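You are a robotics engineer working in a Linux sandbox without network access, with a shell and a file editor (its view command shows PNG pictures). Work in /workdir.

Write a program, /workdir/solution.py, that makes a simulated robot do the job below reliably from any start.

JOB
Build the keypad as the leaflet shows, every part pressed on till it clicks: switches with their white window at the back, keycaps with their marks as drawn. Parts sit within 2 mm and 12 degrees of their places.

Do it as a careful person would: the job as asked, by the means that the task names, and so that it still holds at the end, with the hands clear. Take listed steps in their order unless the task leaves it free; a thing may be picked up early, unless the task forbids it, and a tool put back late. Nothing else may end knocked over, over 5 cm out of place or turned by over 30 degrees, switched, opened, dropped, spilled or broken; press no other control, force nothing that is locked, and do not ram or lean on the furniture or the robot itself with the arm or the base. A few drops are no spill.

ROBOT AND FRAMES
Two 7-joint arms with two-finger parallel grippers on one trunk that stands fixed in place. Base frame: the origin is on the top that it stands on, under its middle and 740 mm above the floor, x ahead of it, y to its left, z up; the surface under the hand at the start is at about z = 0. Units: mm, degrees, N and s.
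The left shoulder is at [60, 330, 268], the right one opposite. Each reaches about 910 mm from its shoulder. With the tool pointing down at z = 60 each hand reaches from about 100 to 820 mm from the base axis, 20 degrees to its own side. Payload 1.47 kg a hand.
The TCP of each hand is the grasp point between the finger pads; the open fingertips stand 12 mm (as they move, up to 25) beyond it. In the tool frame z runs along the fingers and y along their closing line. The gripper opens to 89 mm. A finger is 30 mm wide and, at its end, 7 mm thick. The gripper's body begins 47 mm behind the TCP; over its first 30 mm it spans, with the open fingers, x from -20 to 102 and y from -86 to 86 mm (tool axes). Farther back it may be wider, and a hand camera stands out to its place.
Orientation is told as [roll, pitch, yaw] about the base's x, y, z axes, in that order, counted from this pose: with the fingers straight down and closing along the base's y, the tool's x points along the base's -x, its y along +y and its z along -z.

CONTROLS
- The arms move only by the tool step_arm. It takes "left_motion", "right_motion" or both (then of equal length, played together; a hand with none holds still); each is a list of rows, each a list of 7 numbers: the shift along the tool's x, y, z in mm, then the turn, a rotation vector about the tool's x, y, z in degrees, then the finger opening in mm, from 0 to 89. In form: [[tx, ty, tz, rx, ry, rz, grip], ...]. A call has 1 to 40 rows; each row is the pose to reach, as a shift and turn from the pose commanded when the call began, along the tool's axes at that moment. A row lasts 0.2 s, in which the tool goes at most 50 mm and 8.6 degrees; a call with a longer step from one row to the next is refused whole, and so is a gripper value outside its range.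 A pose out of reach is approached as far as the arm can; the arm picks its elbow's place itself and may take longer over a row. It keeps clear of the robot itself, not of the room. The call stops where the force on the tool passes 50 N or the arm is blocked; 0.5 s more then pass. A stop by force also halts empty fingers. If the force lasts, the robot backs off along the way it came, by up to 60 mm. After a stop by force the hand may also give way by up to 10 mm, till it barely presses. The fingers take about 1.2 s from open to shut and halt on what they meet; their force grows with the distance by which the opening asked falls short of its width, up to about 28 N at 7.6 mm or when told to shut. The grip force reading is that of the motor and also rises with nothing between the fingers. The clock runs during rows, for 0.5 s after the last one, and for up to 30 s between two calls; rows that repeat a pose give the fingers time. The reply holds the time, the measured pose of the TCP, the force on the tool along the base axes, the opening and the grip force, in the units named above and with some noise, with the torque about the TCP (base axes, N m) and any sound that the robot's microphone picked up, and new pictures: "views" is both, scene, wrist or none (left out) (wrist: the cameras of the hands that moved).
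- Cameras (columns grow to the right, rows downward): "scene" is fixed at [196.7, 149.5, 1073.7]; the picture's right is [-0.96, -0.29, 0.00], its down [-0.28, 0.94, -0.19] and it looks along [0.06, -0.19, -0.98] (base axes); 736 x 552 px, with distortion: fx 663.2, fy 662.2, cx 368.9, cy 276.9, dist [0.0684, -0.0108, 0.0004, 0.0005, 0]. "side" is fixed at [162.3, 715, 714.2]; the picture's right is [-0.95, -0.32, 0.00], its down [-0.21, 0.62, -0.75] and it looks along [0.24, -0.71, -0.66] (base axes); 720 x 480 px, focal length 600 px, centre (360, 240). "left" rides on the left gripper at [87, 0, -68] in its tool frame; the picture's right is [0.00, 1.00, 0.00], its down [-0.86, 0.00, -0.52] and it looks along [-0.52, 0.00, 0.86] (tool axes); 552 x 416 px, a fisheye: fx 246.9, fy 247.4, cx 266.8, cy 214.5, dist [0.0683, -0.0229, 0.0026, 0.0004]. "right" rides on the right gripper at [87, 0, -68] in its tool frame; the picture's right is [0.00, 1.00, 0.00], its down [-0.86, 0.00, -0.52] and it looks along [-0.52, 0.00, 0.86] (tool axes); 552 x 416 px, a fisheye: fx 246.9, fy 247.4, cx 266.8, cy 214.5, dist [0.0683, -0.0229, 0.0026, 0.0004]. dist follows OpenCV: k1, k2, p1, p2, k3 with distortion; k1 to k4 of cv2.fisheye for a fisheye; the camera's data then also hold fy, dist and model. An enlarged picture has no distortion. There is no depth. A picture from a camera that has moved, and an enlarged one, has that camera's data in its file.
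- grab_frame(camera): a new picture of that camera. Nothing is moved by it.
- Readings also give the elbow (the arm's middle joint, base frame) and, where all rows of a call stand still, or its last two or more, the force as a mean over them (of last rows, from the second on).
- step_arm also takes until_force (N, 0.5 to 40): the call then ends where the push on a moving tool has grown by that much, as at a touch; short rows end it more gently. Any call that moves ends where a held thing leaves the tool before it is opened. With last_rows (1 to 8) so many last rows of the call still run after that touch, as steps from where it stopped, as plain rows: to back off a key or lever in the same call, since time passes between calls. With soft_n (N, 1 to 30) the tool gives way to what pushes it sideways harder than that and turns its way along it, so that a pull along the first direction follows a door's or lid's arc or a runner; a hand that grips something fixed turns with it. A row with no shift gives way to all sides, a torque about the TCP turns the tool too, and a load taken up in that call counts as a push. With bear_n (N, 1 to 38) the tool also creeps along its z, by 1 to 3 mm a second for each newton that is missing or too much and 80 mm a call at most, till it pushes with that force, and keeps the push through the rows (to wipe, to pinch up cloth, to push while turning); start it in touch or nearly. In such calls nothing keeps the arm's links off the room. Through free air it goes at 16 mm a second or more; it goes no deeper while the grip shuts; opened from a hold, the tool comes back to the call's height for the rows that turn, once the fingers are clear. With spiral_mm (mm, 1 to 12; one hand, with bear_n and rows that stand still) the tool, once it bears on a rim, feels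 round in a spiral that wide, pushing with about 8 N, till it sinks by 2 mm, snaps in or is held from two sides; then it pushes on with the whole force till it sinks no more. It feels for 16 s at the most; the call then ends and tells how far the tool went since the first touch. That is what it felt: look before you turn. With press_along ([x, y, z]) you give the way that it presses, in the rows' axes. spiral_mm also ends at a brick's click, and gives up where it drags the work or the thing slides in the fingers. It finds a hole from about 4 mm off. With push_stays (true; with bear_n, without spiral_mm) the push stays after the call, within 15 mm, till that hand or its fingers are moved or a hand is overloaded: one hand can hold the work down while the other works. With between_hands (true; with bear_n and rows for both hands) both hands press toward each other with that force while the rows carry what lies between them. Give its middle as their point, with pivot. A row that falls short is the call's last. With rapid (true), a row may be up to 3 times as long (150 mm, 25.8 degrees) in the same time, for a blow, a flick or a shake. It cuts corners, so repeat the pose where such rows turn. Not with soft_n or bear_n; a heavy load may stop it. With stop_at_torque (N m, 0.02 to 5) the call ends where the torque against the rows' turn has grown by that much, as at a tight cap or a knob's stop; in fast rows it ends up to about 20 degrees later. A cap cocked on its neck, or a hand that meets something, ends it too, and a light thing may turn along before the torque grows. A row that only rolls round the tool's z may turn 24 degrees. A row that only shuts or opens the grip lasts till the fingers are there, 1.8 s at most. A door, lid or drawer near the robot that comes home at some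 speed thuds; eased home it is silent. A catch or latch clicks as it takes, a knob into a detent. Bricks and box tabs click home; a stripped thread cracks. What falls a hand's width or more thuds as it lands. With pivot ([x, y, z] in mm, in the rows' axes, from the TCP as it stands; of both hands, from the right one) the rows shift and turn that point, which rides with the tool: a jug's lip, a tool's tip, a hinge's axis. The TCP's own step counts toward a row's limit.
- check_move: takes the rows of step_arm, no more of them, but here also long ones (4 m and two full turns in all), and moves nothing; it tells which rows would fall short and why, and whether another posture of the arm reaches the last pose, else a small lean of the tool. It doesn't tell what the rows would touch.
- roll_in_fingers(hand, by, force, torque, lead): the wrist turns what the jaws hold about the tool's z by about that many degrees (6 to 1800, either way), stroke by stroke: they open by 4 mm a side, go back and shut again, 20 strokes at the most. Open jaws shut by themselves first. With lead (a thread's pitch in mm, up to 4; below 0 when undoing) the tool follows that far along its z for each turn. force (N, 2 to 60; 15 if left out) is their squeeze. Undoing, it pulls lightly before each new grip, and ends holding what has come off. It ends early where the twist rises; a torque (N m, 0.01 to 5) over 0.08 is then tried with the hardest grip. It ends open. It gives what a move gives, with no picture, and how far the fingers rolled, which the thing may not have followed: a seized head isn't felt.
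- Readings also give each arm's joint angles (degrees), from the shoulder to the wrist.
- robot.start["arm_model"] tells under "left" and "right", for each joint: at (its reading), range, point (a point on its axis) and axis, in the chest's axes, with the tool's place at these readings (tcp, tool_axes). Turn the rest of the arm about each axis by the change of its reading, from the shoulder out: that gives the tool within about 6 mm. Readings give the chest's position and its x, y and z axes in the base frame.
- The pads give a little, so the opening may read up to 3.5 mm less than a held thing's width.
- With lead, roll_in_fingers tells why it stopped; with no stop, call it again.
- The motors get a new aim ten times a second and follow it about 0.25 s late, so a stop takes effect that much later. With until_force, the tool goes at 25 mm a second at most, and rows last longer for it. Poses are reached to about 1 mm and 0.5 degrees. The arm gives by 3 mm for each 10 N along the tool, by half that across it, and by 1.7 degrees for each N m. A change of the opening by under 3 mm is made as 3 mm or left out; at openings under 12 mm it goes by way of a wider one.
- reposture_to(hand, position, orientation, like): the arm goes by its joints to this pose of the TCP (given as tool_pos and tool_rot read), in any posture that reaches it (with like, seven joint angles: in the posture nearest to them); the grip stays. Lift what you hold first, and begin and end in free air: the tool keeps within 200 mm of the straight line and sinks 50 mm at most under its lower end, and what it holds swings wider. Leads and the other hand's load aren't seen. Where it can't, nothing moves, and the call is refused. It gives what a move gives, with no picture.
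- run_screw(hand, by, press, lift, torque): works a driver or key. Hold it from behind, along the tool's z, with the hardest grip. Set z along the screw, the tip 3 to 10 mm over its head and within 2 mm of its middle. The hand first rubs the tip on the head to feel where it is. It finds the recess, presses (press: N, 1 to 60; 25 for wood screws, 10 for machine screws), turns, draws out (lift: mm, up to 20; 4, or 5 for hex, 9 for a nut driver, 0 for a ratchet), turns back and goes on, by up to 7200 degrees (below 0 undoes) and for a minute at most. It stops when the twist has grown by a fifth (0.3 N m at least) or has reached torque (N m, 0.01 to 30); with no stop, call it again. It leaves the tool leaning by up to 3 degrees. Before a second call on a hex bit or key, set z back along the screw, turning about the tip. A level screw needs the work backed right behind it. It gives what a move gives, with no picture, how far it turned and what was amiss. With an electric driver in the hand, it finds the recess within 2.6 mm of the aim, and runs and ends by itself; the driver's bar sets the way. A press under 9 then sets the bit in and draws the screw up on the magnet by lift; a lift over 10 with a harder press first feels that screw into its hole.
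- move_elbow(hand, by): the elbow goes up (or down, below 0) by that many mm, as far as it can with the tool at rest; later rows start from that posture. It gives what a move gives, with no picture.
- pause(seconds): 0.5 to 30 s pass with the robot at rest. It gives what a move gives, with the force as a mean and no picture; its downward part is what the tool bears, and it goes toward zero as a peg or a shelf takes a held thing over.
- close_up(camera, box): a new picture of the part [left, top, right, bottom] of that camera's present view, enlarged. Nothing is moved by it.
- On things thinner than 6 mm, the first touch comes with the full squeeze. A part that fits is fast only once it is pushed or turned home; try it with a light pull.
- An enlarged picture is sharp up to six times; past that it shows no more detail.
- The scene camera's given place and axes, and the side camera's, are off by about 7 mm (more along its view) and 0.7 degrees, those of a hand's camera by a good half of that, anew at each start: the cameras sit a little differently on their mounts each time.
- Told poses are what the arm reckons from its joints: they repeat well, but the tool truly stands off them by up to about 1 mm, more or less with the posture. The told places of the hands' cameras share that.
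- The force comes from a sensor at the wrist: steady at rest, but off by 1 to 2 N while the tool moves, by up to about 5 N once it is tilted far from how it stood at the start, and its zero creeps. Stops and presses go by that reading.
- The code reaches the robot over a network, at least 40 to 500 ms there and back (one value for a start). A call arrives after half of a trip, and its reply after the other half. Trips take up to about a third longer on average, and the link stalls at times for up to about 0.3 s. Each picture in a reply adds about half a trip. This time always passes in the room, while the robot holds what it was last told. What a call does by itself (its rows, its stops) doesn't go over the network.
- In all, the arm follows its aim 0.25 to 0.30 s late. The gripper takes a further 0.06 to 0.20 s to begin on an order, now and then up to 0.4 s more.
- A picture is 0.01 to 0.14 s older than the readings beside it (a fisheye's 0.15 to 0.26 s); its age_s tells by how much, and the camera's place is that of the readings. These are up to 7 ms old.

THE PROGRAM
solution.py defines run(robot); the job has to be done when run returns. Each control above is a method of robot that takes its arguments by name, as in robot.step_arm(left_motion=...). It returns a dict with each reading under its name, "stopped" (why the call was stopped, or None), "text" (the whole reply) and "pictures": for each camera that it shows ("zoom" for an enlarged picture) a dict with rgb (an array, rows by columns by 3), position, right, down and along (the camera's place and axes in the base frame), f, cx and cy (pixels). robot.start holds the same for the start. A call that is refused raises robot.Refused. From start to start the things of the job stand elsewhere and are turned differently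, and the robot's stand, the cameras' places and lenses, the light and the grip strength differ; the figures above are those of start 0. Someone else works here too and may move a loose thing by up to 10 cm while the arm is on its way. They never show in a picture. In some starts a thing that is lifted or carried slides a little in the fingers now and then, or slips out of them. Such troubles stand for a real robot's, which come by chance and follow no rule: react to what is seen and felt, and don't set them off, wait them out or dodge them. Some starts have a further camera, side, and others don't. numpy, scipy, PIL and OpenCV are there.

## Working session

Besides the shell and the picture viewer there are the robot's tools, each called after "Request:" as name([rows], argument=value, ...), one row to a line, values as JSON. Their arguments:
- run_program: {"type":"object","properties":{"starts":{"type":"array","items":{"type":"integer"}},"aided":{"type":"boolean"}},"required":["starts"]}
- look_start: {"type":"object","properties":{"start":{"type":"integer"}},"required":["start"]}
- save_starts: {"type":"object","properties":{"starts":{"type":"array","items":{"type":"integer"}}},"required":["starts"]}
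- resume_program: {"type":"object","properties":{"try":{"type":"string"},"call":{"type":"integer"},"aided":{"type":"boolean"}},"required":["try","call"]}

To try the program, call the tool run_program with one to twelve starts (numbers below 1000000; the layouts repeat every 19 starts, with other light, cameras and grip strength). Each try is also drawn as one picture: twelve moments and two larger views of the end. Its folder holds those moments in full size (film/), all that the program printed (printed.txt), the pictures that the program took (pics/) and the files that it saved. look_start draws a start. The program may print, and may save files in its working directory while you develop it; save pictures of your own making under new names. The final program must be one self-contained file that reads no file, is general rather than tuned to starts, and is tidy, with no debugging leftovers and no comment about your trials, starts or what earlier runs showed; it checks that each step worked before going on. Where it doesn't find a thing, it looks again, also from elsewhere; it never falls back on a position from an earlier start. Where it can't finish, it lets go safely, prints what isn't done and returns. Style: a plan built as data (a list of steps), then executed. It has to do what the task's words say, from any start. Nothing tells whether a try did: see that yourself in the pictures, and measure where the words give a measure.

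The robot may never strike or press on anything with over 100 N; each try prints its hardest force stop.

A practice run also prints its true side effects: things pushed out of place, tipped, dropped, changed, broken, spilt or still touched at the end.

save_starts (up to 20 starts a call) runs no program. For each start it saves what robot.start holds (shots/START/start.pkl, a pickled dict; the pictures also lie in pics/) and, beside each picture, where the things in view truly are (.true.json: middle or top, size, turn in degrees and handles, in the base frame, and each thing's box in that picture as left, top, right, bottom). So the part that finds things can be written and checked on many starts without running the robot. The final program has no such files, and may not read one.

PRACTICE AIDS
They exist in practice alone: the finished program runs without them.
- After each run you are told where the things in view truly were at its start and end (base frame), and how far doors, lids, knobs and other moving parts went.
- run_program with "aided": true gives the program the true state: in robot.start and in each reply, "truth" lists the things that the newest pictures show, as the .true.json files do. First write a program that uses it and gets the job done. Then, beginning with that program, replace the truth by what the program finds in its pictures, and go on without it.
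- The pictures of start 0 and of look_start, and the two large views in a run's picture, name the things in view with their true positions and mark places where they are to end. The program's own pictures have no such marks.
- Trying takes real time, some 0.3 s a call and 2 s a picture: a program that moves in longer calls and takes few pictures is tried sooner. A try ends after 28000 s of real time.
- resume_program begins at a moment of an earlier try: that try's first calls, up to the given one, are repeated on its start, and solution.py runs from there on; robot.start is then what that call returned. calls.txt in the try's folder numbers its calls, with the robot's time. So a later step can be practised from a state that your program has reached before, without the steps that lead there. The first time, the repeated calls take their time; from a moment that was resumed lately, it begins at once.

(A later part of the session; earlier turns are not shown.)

View /workdir/dev/v.png

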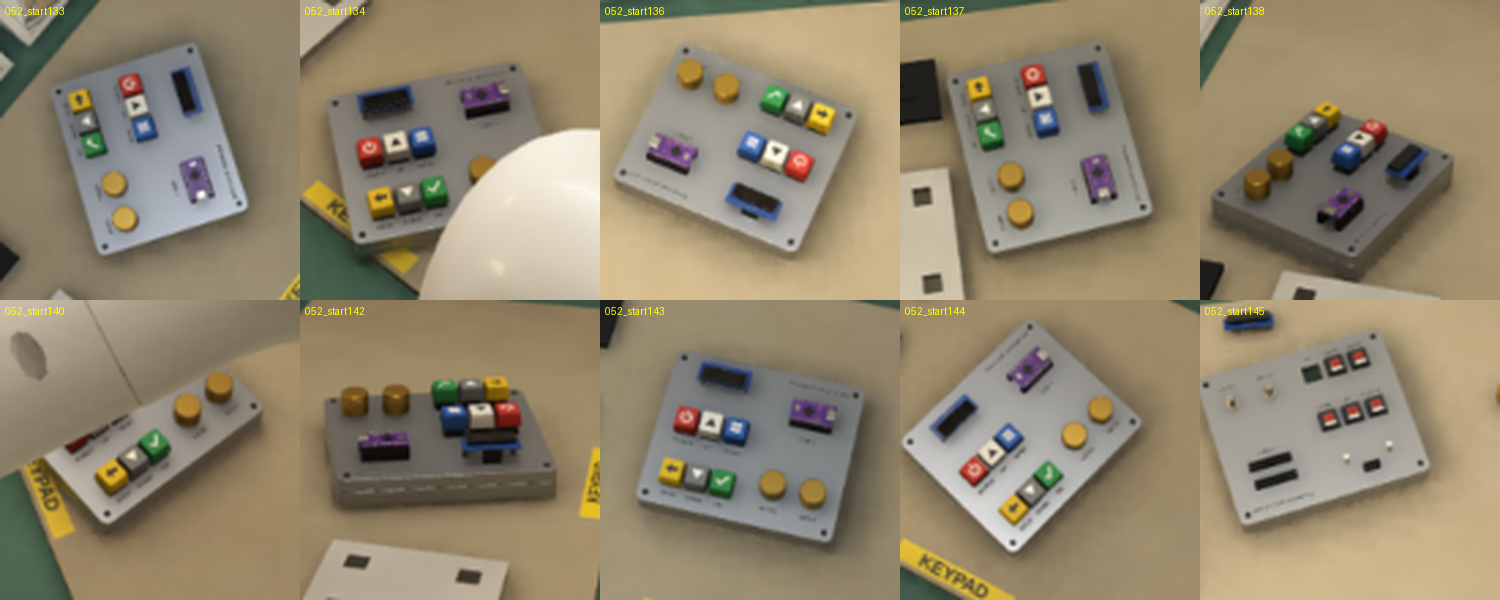

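View /workdir/runs/052_start140/film.png

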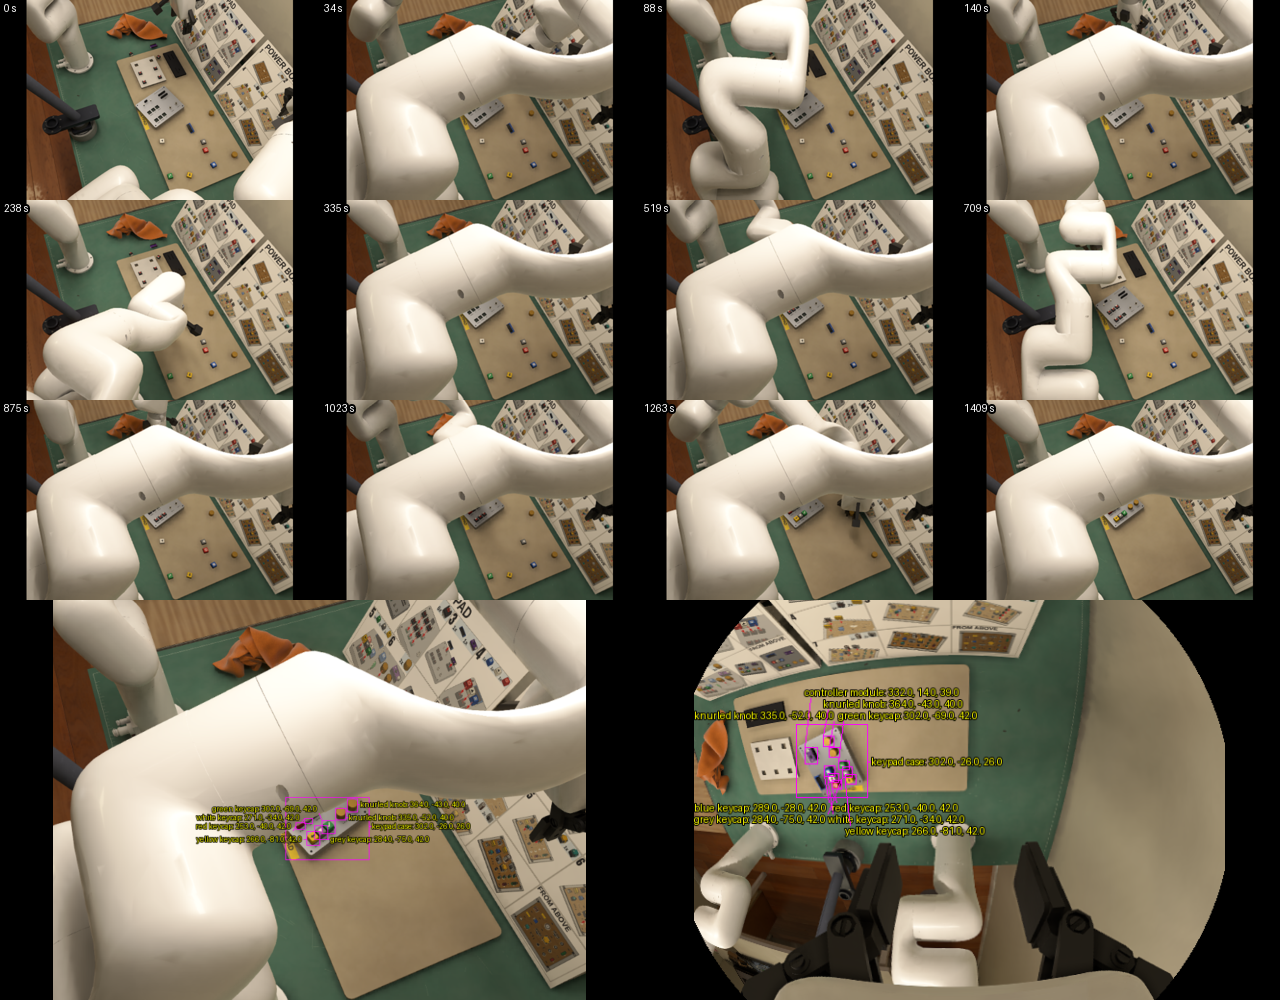

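```bash
cd /workdir; cat src/s7_bench.py src/s8_grips.py
```

```text
from s6_arm import *

# ----------------------------------------------------------------------------------------------
# What is known of the bench
# ----------------------------------------------------------------------------------------------

FLOOR = Chart((0, 680), (-720, 720), 1.5)
NEUTRALS = ["white", "pale", "steel", "grey"]
GUISES = {"steel": NEUTRALS, "white": NEUTRALS, "black": ["black", "grey", "pale"], "mat": [],
          "yellow": ["yellow", "gold", "black"], "cloth": ["cloth", "gold", "red", "black", "yellow"]}


@dataclass(eq=False)
class Part:
    kind: str
    pose: np.ndarray
    merit: float = 1.0
    sureness: float = 0.0  # by how much its marks fit better this way round than any other

    @property
    def shape(self):
        return SHAPES[self.kind]

    @property
    def centre(self):
        return apply(self.pose, self.shape.centre)


def stand_shape(shoulders):
    """The post and the arms' feet, drawn a little too large."""
    feet = [Solid("white", circle(72, 0, at), circle(72, 330, at)) for at in shoulders]
    return Shape(feet + [block("black", 140, 130, 0, 900)], spacing=100)


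def footprint(view, points, z, margin):
    """The cells of the floor chart that these points' hull covers, as the view shows it on the level z."""
    cells = (view.on_level(view.pixels(points), z)[:, :2] - FLOOR.corner) / FLOOR.cell
    hull, mask = cv2.convexHull(np.int32(np.rint(cells[:, ::-1]))), np.zeros(FLOOR.xy.shape[:2], np.uint8)
    cv2.fillConvexPoly(mask, hull, 1)
    return cv2.polylines(mask, [hull], True, 1, round(2 * margin / FLOOR.cell)) > 0


def colour_maps(view, z):
    """The floor chart's cells that the view shows, how much it counts for each, and their likeness to each colour."""
    image, showing = FLOOR.picture(view, z)
    aside = np.linalg.norm(FLOOR.xy[showing] - view.camera[:2, 3], axis=1)
    return showing, np.exp(-0.5 * (aside / 110) ** 2), likeness(image[showing] / view.light)


class Bench:
    """The room round the robot, and the things on the table."""

    def __init__(self):
        self.case, self.fixtures, self.cloths = None, {}, []
        self.loose, self.lumps = [], []  # parts not yet fitted; places where something unknown lies
        self.fitted = []  # parts with their poses in the case's frame
        self.failed_grips, self.falls = [], []  # tool poses; points from which a part has fallen
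        self.right, self.left, self.far = -478.0, 478.0, 470.0  # how far the table is known to be free

    def walls(self):
        """Table, walls, the post between the arms and the leaflets that lean at the far side."""
        wide, high = (-1500, 1500), (0, 1500)
        return [span(wide, wide, (-100, 0)), span(wide, (-1500, self.right), high), span(wide, (self.left, 1500), high),
                span((self.far + 220, 1500), wide, high), POST,
                Box(pose(turn(Y, -60), (self.far, 0, 0)), (270, 3000, 100), (135, 0, -50))]

    def on_case(self):
        return [(part.shape, self.case @ part.pose) for part in self.fitted]

    def assembly(self):
        return [(CASE, self.case), *self.on_case()]

    def keypad(self):
        """The looks of the case with the parts fitted so far."""
        solids, prints = list(CASE.solids), list(CASE.prints)
        for part in self.fitted:
            solids += [Solid(solid.colour, *apply(part.pose, solid.rings)) for solid in part.shape.solids]
            prints += [Print(mark.colour, apply(part.pose, mark.polygon), mark.sign) for mark in part.shape.prints]
        return Shape(solids, prints, spacing=1.5)

    def screens(self):
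        """What may hide a part, set a little low so as not to hide one that lies on it."""
        shapes = [*self.fixtures.items(), *self.assembly()]
        return [(shape, shifted(T, -1.5 * Z)) for shape, T in shapes if shape is not MAT]

    def things(self, but=None):
        """Boxes round all that lies on the table, except one part and any cloth that it lies on."""
        if self.case is None or not self.fixtures:
            return [span((130, 700), (-700, 700), (0, 50))]
        shapes = [*self.fixtures.items(), *self.assembly()]
        shapes += [(part.shape, part.pose) for part in self.loose if part is not but]
        lumps = [Box(pose(p=point), (20, 20, 20)) for point in self.lumps]
        cloths = [box for box in self.cloths if not but or box.distances(but.centre[:, None]) > 45]
        return [box for shape, T in shapes for box in boxes_of(shape.solids, T)] + lumps + cloths

    def level_at(self, point):
        """The height of the surface under that point."""
        surfaces = [*self.fixtures.items(), (CASE, self.case)]
        return max([0.0] + [T[2, 3] for shape, T in surfaces
                            if (np.abs(apply(inv(T), point)[:2]) < shape.corners.max(0)[:2]).all()])

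    def is_new(self, part):
        """Whether a part that seems to be seen can be there, beside the large things and the parts already known."""
        known = [other.centre for other in self.loose] + [apply(T, shape.centre) for shape, T in self.on_case()]
        bodies = [boxes_of(shape.solids, T)[0] for shape, T in [*self.fixtures.items(), (CASE, self.case)]]
        beside = [box for box in bodies if part.centre[2] < box.high[2] - 3]
        return (all(np.linalg.norm(part.centre - centre) > 5 for centre in known)
                and clearance(beside, apply(part.pose, part.shape.corners)) > -3.5)

    def find_case(self, view_sets):
        """True if one of the sets of views shows the case."""
        shape, fits = self.keypad(), [(None, 0.0)]
        for views in filter(None, view_sets):
            T = search_level(views, shape, PLATE_TOP, Chart((110, 560), (-400, 400), 2.0))
            fits.append(best_fit(views, shape, [T, T @ HALF_TURN], WIDE[:9], (9, 9, 1, 0.05, 0.05, 3)))
        T, support = max(fits, key=lambda fit: fit[1])
        if support > 0.3:
            self.case = T
        return support > 0.3

    def find_fixtures(self, views):
        for shape, z in FIXTURES.items():
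            T = search_level(views, shape, z, Chart((60, 640), (-600, 600), 2.5), range(-90, 90, 3))
            T = fit_pose(views, shape, T, WIDE[:9], T, (9, 9, 1, 0.05, 0.05, 3))
            if edge_support(views, shape, T, 0.7) > 0.35:
                self.fixtures[shape] = flat_pose(*T[:2, 3], z, yaw_of(T))

    def measure_room(self, views):
        """Takes the table's extent and any cloth on it from the colours; gives the cloth's cells."""
        votes = np.zeros(FLOOR.xy.shape[:2] + (len(HUES),), np.float32)
        for view in views:
            showing, weight, like = colour_maps(view, 2.0)
            votes[showing] += weight[:, None] * like
        colours = np.where(votes.max(2) > 0, votes.argmax(2), -1)
        free = ndimage.binary_opening(np.isin(colours, [HUES.index("table"), HUES.index("mat")]), iterations=3)
        regions = ndimage.label(free)[0]
        x, y = FLOOR.xy[regions == np.bincount(regions[free]).argmax()].T
        table = FLOOR.xy[ndimage.binary_opening(colours == HUES.index("table"), iterations=3), 1]
        self.right, self.left = np.percentile(table, [0.5, 99.5])
        self.far = float(np.median([x[y == column].max() for column in np.unique(y)[::10]]))
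        regions, count = ndimage.label(ndimage.binary_opening(colours == HUES.index("cloth"), iterations=2))
        cloth = np.isin(regions, [k for k in range(1, count + 1) if (regions == k).sum() * FLOOR.cell ** 2 > 1200])
        self.cloths = []
        for area, height in (cloth, 20), (ndimage.binary_erosion(cloth, iterations=14), 45):
            x, y = FLOOR.xy[area].T
            self.cloths += [span((k * 15, k * 15 + 15), (y[x // 15 == k].min(), y[x // 15 == k].max()), (0, height))
                            for k in np.unique(x // 15)]
        return ndimage.binary_dilation(cloth, iterations=8)

    def strays(self, views, cloth):
        """Points where the views show colours that belong to nothing fixed, with their strengths, strongest first."""
        total, count = np.zeros((2, *FLOOR.xy.shape[:2]))
        for view in views:
            showing, weight, like = colour_maps(view, 13.0)
            areas = [(cloth, GUISES["cloth"]), (showing, ["mat", "table"])]
            areas += [(footprint(view, apply(T, shape.corners), 13.0, 3), HUES) for shape, T in self.on_case()]
            for shape, T in [*self.fixtures.items(), (CASE, self.case)]:
                patches = [(s.colour, s.corners) for s in shape.solids] + [(p.colour, p.polygon) for p in shape.prints]
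                areas += [(footprint(view, apply(T, points), 13.0, 3), GUISES[colour]) for colour, points in patches]
            expected = np.zeros(like.shape, bool)
            for area, colours in areas:
                expected |= area[showing, None] & np.isin(HUES, colours)
            odd = np.zeros(showing.shape)
            odd[showing] = 1 - (like * expected).max(1)
            total[showing] += weight * ndimage.grey_opening(odd, 3)[showing]
            count[showing] += weight
        x, y = np.moveaxis(FLOOR.xy, -1, 0)
        bench = (x < self.far - 10) & (y > self.right + 15) & (y < self.left - 15)
        odd = ndimage.gaussian_filter(bench * total / (count + 0.02), 4.5 / FLOOR.cell)
        peaks = (odd == ndimage.maximum_filter(odd, 11)) & (odd > 0.02)
        points = [np.r_[xy, self.level_at(np.r_[xy, 0]) + 5] for xy in FLOOR.xy[peaks]]
        return sorted(zip(odd[peaks], points), key=lambda peak: -peak[0])
from s7_bench import *

# ----------------------------------------------------------------------------------------------
# Choosing how to hold a part. Costs are plain numbers: 0 is ideal, infinity is impossible.
# ----------------------------------------------------------------------------------------------

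PLAY = 3.0  # each finger's distance from a part as it comes and goes
DETOUR = 5.0  # the cost of setting a part down, or handing it over, to take it anew
LAST_RESORT = 100.0  # the cost of holding a part with only the very ends of the pads
GRIP = np.dtype([("pose", float, (4, 4)), ("width", float), ("cost", float), ("skew", float), ("way", int)])


def push_line(kind):
    """Where, in a part's own frame, its seat pushes back."""
    return np.array([0, 5.05 if kind == "display" else 0, 0])


def profile(shape, R, cell):
    """The cells of a shape's outline seen along the y axis of R, and how far it reaches each way in each."""
    corners = shape.corners @ R
    x, z = np.meshgrid(*[np.arange(v.min() + cell / 2, v.max(), cell) for v in corners.T[::2]])
    cells, low, high = np.c_[x.ravel(), np.zeros(x.size), z.ravel()] @ R.T, np.inf, -np.inf
    for solid in shape.solids + shape.details:
        begins, ends = solid.crossing(cells, R[None, :, 1])
        low = np.where(ends > begins, np.minimum(low, begins), low)
        high = np.where(ends > begins, np.maximum(high, ends), high)
    return cells[high > low], np.float32(-low[high > low]), np.float32(high[high > low])


@functools.lru_cache(maxsize=None)
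def grips(kind, cell=0.5):
    """All firm grips of a part: the tool's pose in the part's frame, the width between the pads, the cost,
    how askew they would press it into its seat, and a number that those from the same direction share."""
    rows = []
    for way, (yaw, lean) in enumerate(itertools.product((0, 90), range(-165, 181, 15))):
        R = turn(Z, yaw) @ DOWN @ turn(Y, lean)
        cells, *reaches = profile(SHAPES[kind], turn(Z, yaw) @ DOWN, cell)
        x, _, z = (cells @ R).T
        asides = np.arange(-24, 24.1, 3.0 if lean % 90 else 1.5)
        for depth in np.arange(math.floor(z.min()) + 2, z.max() + 3, 1.0 if lean % 180 else 0.5):
            inward = np.minimum(15.9 - np.abs(x - asides[:, None]), depth - z)  # from the plates' rims
            faces = [np.where(inward > 1.0, reach, -99).max(1, keepdims=True) for reach in reaches]
            touch = (inward > 1.7) & (reaches[0] > faces[0] - 0.5) & (reaches[1] > faces[1] - 0.5)
            bumps = ((inward > -0.6) & ((reaches[0] > faces[0] + 1.5) | (reaches[1] > faces[1] + 1.5))).any(1)
            firm = (touch.sum(1) * cell ** 2 > 7) & ((faces[0] + faces[1])[:, 0] > 5)
            shallow = ~(touch & (inward > 3.2)).any(1)
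            for k in np.flatnonzero(firm & ~bumps):
                width, middle = (faces[1] + faces[0])[k, 0], (faces[1] - faces[0])[k, 0] / 2
                hold = 1 + ((touch[k] + 0.1) * np.clip(inward[k] - 2.4, 0, 1)).sum() * cell ** 2
                cost = 2.5 * math.log(1 + 70 / hold) + 0.02 * abs(asides[k]) + LAST_RESORT * shallow[k]
                lever = abs(x[touch[k]].mean() - push_line(kind) @ R[:, 0])
                skew = 0.4 * lever + abs(lean) / 10 if abs(lean) < 20 else np.inf
                rows.append((pose(R, R @ (asides[k], middle, depth - fingertip(width))), width, cost, skew, way))
    return np.array(rows, GRIP)


def rough_grips(part):
    """Grips from above that take a part by its outline, as it lies: good enough to carry it to a freer place."""
    points, rows = part.shape.spots[0], []
    for way, (yaw, lean) in enumerate(itertools.product(range(0, 180, 10), (0, -20, 20))):
        R = part.pose[:3, :3].T @ turn(Z, yaw) @ DOWN @ turn(Y, lean)
        x, y, z = (points @ R).T
        for aside, short in itertools.product(range(-15, 16, 3), range(-2, 9)):
            middle, depth = part.shape.centre @ R[:, 0] + aside, z.max() - short
            inward = np.minimum(15.9 - np.abs(x - middle), depth - z)
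            if (inward > 3).sum() > len(points) / 5:
                low, high = y[inward > 1].min(), y[inward > 1].max()
                ends = [np.c_[x, z][(inward > 2.5) & (np.abs(y - face) < 0.7)][:200] for face in (low, high)]
                askew = np.linalg.norm(ends[0][:, None] - ends[1], axis=-1).min(initial=np.inf) / (high - low)
                if askew < 0.8 and np.abs(y[inward > -0.6] - (low + high) / 2).max() < (high - low) / 2 + 1.5:
                    rows.append((pose(R, R @ (middle, (low + high) / 2, depth - fingertip(high - low))), high - low,
                                 8 * askew + 0.1 * abs(aside) + 0.2 * short, np.inf, way))
    return np.array(rows, GRIP)


def crowding(holds, widths, T, boxes, steepest=50, least=0.45):
    """The cost of the fingers' nearness to the boxes, for these holds of a part at T."""
    tools, cost = T @ holds, np.full(len(holds), np.inf)
    fine = -tools[:, 2, 2] > math.cos(math.radians(steepest))
    points = np.concatenate([finger_points(widths[fine]), finger_points(widths[fine] + 2 * PLAY)], 1)
    room = clearance(boxes, placed(tools[fine], points), most=2.0)
    near = [box.edge_points(T[:3, 3], 48) for box in boxes if box.distances(T[:3, 3:]) < 48]
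    free = tools[fine][room > least]
    edges = (np.vstack([np.zeros((0, 3)), *near]) - free[:, None, :3, 3]) @ free[:, :3, :3]
    room[room > least] = np.minimum(room[room > least], finger_room(edges, widths[fine][room > least], PLAY))
    leaning = 4 * (1 + tools[fine, 2, 2]) if steepest < 180 else 0
    cost[fine] = np.where(room > least, (2 - room) ** 2, np.inf) + leaning
    return cost


def standing(kind):
    """A part's pose when it stands upright on the mat, at the origin."""
    return pose(p=Z * (MAT_TOP - SHAPES[kind].corners[:, 2].min()))


def onward_costs(bench, part, seats, choices):
    """For each of these grips, the cost of fitting the part with it, and of standing it on the mat."""
    fitting, plumb = np.full(len(choices), np.inf), np.isfinite(choices["skew"])
    fitting[plumb] = choices["skew"][plumb] + np.min(
        [crowding(choices["pose"][plumb], choices["width"][plumb], seat, bench.things(part)) for seat in seats], 0)
    mat = span((-99, 99), (-99, 99), (0, MAT_TOP))
    return fitting, DETOUR + crowding(choices["pose"], choices["width"], standing(part.kind), [mat])


def handing_costs(choices, onward):
    """For each grip, the cost of the best one that leaves the part to another hand, from above."""
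    heights = placed(choices["pose"], finger_points(choices["width"]))[..., 2]
    order = np.argsort(-heights.min(1))
    best = np.r_[np.inf, np.minimum.accumulate((choices["cost"] + onward)[order])]
    return best[np.searchsorted(-heights.min(1)[order], -heights.max(1) - 0.7)] + DETOUR - 2


def best_of_each_way(choices, costs):
    order = np.argsort(costs)[:np.isfinite(costs).sum()]
    firsts = np.sort(np.unique(choices["way"][order], return_index=True)[1])
    return [(costs[k], choices[k]) for k in order[firsts]]


def effort(arm, T, width, beside=REST):
    """The cost for an arm of having its tool at T, and its posture for that."""
    balls = hand_balls(width + 2 * PLAY)
    clear = clearance(arm.room.things(), apply(T, balls[:, :3]), balls[:, 3], 10) > 2
    joints = arm.posture_for(T, width + 2 * PLAY, beside=beside) if clear else None
    return (np.inf if joints is None else arm.linkage.risk(joints) / 25 + DETOUR * arm.misgivings(T)), joints


def handiest(arms, T):
    """The arm, tool pose and posture that most easily bring shut fingers to T, either way round; or None."""
    choices = [(*effort(arm, goal, 0), arm, goal) for arm in arms for goal in (T, T @ HALF_TURN)]
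    _, joints, arm, goal = min(choices, key=lambda choice: choice[0] + choice[2].parked)
    return None if joints is None else (arm, goal, joints)


@dataclass
class Grasp:
    cost: float
    arm: Arm
    part: Part
    hold: np.ndarray  # the tool's pose in the part's frame
    width: float
    joints: np.ndarray
    firm: bool = True  # whether the pads lie flat on the part, so that it stays as it is


def resting(bench, part):
    """The part's pose, with a small error in height taken out so that it touches what it lies on."""
    gap = clearance(bench.walls()[:1] + bench.things(part), apply(part.pose, part.shape.corners))
    return shifted(part.pose, -Z * gap) if abs(gap) < 2.5 else part.pose


def standing_places(bench, kind, count):
    """Upright poses on the mat with room all round, where both arms reach."""
    spots = apply(bench.fixtures[MAT], np.mgrid[-120:121:15, -285:286:15, 5:6].reshape(3, -1).T)
    room = clearance(bench.things()[1:], spots[:, None], most=55)
    order = np.argsort(np.abs(spots[:, :2] - (350, 0)).sum(1) - 15 * room)
    return [flat_pose(*spots[k, :2], 0, yaw) @ standing(kind) for k in order[:4 * count:4] for yaw in range(0, 360, 45)]


def picking_costs(bench, part, choices):
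    """The cost of each of these grips where the part lies; more for those like one that has failed."""
    holds, boxes = choices["pose"], bench.walls() + bench.things(part)
    costs = choices["cost"] + crowding(holds, choices["width"], resting(bench, part), boxes)
    for failed in inv(part.pose) @ np.reshape(bench.failed_grips, (-1, 4, 4)):
        alike = (np.abs(holds[:, :3, 1] @ failed[:3, 1]) > 0.9) & (holds[:, :3, 2] @ failed[:3, 2] > 0.98)
        costs += DETOUR * alike * np.exp(-np.linalg.norm(holds[:, :3, 3] - failed[:3, 3], axis=1) ** 2 / 72)
    return costs


def easiest(arms, options, firm=True):
    """The best grasp of the options, each a cost, a part, a grip and the poses that the part may go to; or None."""
    best = Grasp(np.inf, *[None] * 5)
    for cost, part, grip, goals in sorted(options, key=lambda option: option[0]):
        for arm, hold in itertools.product(arms, (grip["pose"], grip["pose"] @ HALF_TURN)):
            total = cost + 0.5 * arm.parked
            if total < best.cost:
                extra, joints = effort(arm, part.pose @ hold, grip["width"])
                if total + extra < best.cost:
                    extra += min([effort(arm, goal @ hold, grip["width"])[0] for goal in goals], default=0)
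                if total + extra < best.cost:
                    best = Grasp(total + extra, arm, part, hold, grip["width"], joints, firm)
    return best if best.arm else None


def plan_pick(bench, arms, parts, seats):
    """The best way to pick up one of the parts on its way to one of the seats, or None."""
    kind, options = parts[0].kind, []
    choices = grips(kind)
    fitting, setting = onward_costs(bench, parts[0], seats, choices)
    routes = [(fitting, seats), (setting, standing_places(bench, kind, 1)),
              (np.minimum(handing_costs(choices, np.minimum(fitting, setting)), 5 * DETOUR), [])]
    for part in parts:
        if kind == "knob":
            part.pose = part.pose @ pose(turn(Z, math.degrees(math.atan2(part.pose[2, 1], part.pose[2, 0]))))
        here = picking_costs(bench, part, choices)
        options += [(cost, part, grip, goals) for onward, goals in routes
                    for cost, grip in best_of_each_way(choices, here + onward)]
    return easiest(arms, options)


def plan_clearing(bench, arms, part):
    """A rough grasp of a part that is hemmed in, or else of a neighbour that hems it in; or None."""
    for other in sorted(bench.loose, key=lambda other: np.linalg.norm(other.centre - part.centre)):
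        if np.linalg.norm(other.centre - part.centre) < part.shape.radius + other.shape.radius + 20:
            choices = rough_grips(other)
            best = best_of_each_way(choices, picking_costs(bench, other, choices))
            grasp = easiest(arms, [(cost, other, grip, []) for cost, grip in best], firm=False)
            if grasp:
                return grasp
    return None


def plan_nudge(bench, arms, part):
    """The arm, tool pose and posture from which shut fingers push a part to a freer place, and the shift; or None."""
    corners, options = apply(part.pose, part.shape.corners), []
    bottom, distances = corners[:, 2].min(), np.arange(0, 76, 3.0)
    boxes = [box for box in bench.walls() + bench.things(part) if box.high[2] > bottom + 2]
    for heading in range(0, 360, 10):
        way = turn(Z, heading) @ X
        shifts = distances[:, None, None] * way
        level = np.array([bench.level_at(part.centre + shift[0]) for shift in shifts]) == bench.level_at(part.centre)
        passable = level & (clearance(boxes, corners + shifts) > -2)
        gains = clearance(boxes, part.centre + shifts, most=35) - 0.1 * distances
        behind = (part.centre - way * (18 + ((part.centre - corners) @ way).max())) * (1, 1, 0)
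        for roll, height in itertools.product((0, 90), np.arange(2, min(9, np.ptp(corners[:, 2]) - 2), 2)):
            T = pose(turn(Z, heading + roll) @ DOWN, behind + Z * (bottom + height + fingertip(0)))
            free = passable & (clearance(boxes, apply(T, finger_points(0)) + shifts) > 1)
            k = np.where(np.cumprod(free), gains, -np.inf).argmax()
            if gains[k] > gains[0] + 3:
                options.append((0.3 * height - gains[k], T, shifts[k, 0]))
    for _, T, shift in sorted(options, key=lambda option: option[0])[:12]:
        found = handiest(arms, T)
        if found:
            return *found, shift
    return None


def plan_placing(arm, places):
    """Of these poses for the part in hand, the one that is easiest to reach, and the posture; or None."""
    hold, best = inv(arm.held.pose), (np.inf, None)
    for place in places:
        cost = crowding(hold[None], np.array([arm.gap]), place, arm.room.things(), 62, -0.3)[0]
        if cost < best[0]:
            extra, joints = effort(arm, place @ hold, arm.gap)
            best = min(best, (cost + extra, (place, joints)), key=lambda choice: choice[0])
    return best[1]


def plan_handover(bench, giver, seats):
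    """Where the giver is to hold its part out, in which posture, and how the other hand takes it; or None."""
    kind, taker, given = giver.held.kind, giver.other, inv(giver.held.pose)
    choices = grips(kind)
    fingers = boxes_of(finger_solids(giver.gap + 2 * PLAY) + finger_solids(giver.gap), given)
    here = choices["cost"] + 0.5 * crowding(choices["pose"], choices["width"], pose(), fingers, 180)
    routes = zip(onward_costs(bench, giver.held, seats, choices), (seats, standing_places(bench, kind, 1)))
    options = [(cost, grip, goals) for onward, goals in routes
               for cost, grip in best_of_each_way(choices, here + onward)]
    inward = -np.sign(taker.linkage.shoulder[1]) * Y
    attitudes = [turn(Z, swing) @ frames(inward * math.cos(dip) - Z * math.sin(dip), X)[:, [1, 2, 0]] @ turn(Z, roll)
                 for dip in np.radians([0, 20, 45, 70]) for swing in (0, -25, 25) for roll in range(0, 360, 45)]
    for _, grip, goals in sorted(options, key=lambda option: option[0])[:6]:
        best = np.inf, None
        for hold in grip["pose"], grip["pose"] @ HALF_TURN:
            onward = min(effort(taker, goal @ hold, grip["width"])[0] for goal in goals)
            for R in attitudes if onward < best[0] else []:
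                T = pose(R) @ inv(hold)
                T[:3, 3] = 360, 0, 175
                ahead = (T @ given)[:3, 2]
                if ahead[2] < 0.1 and ahead @ inward < 0.1:
                    cost, joints = effort(giver, T @ given, giver.gap)
                    if onward + cost < best[0]:
                        extra, other = effort(taker, T @ hold, grip["width"], joints)
                        if onward + cost + extra < best[0]:
                            grasp = Grasp(cost + extra, taker, Part(kind, T), hold, grip["width"], other)
                            best = onward + cost + extra, (T @ given, joints, grasp)
        if best[1]:
            return best[1]
    return None
```

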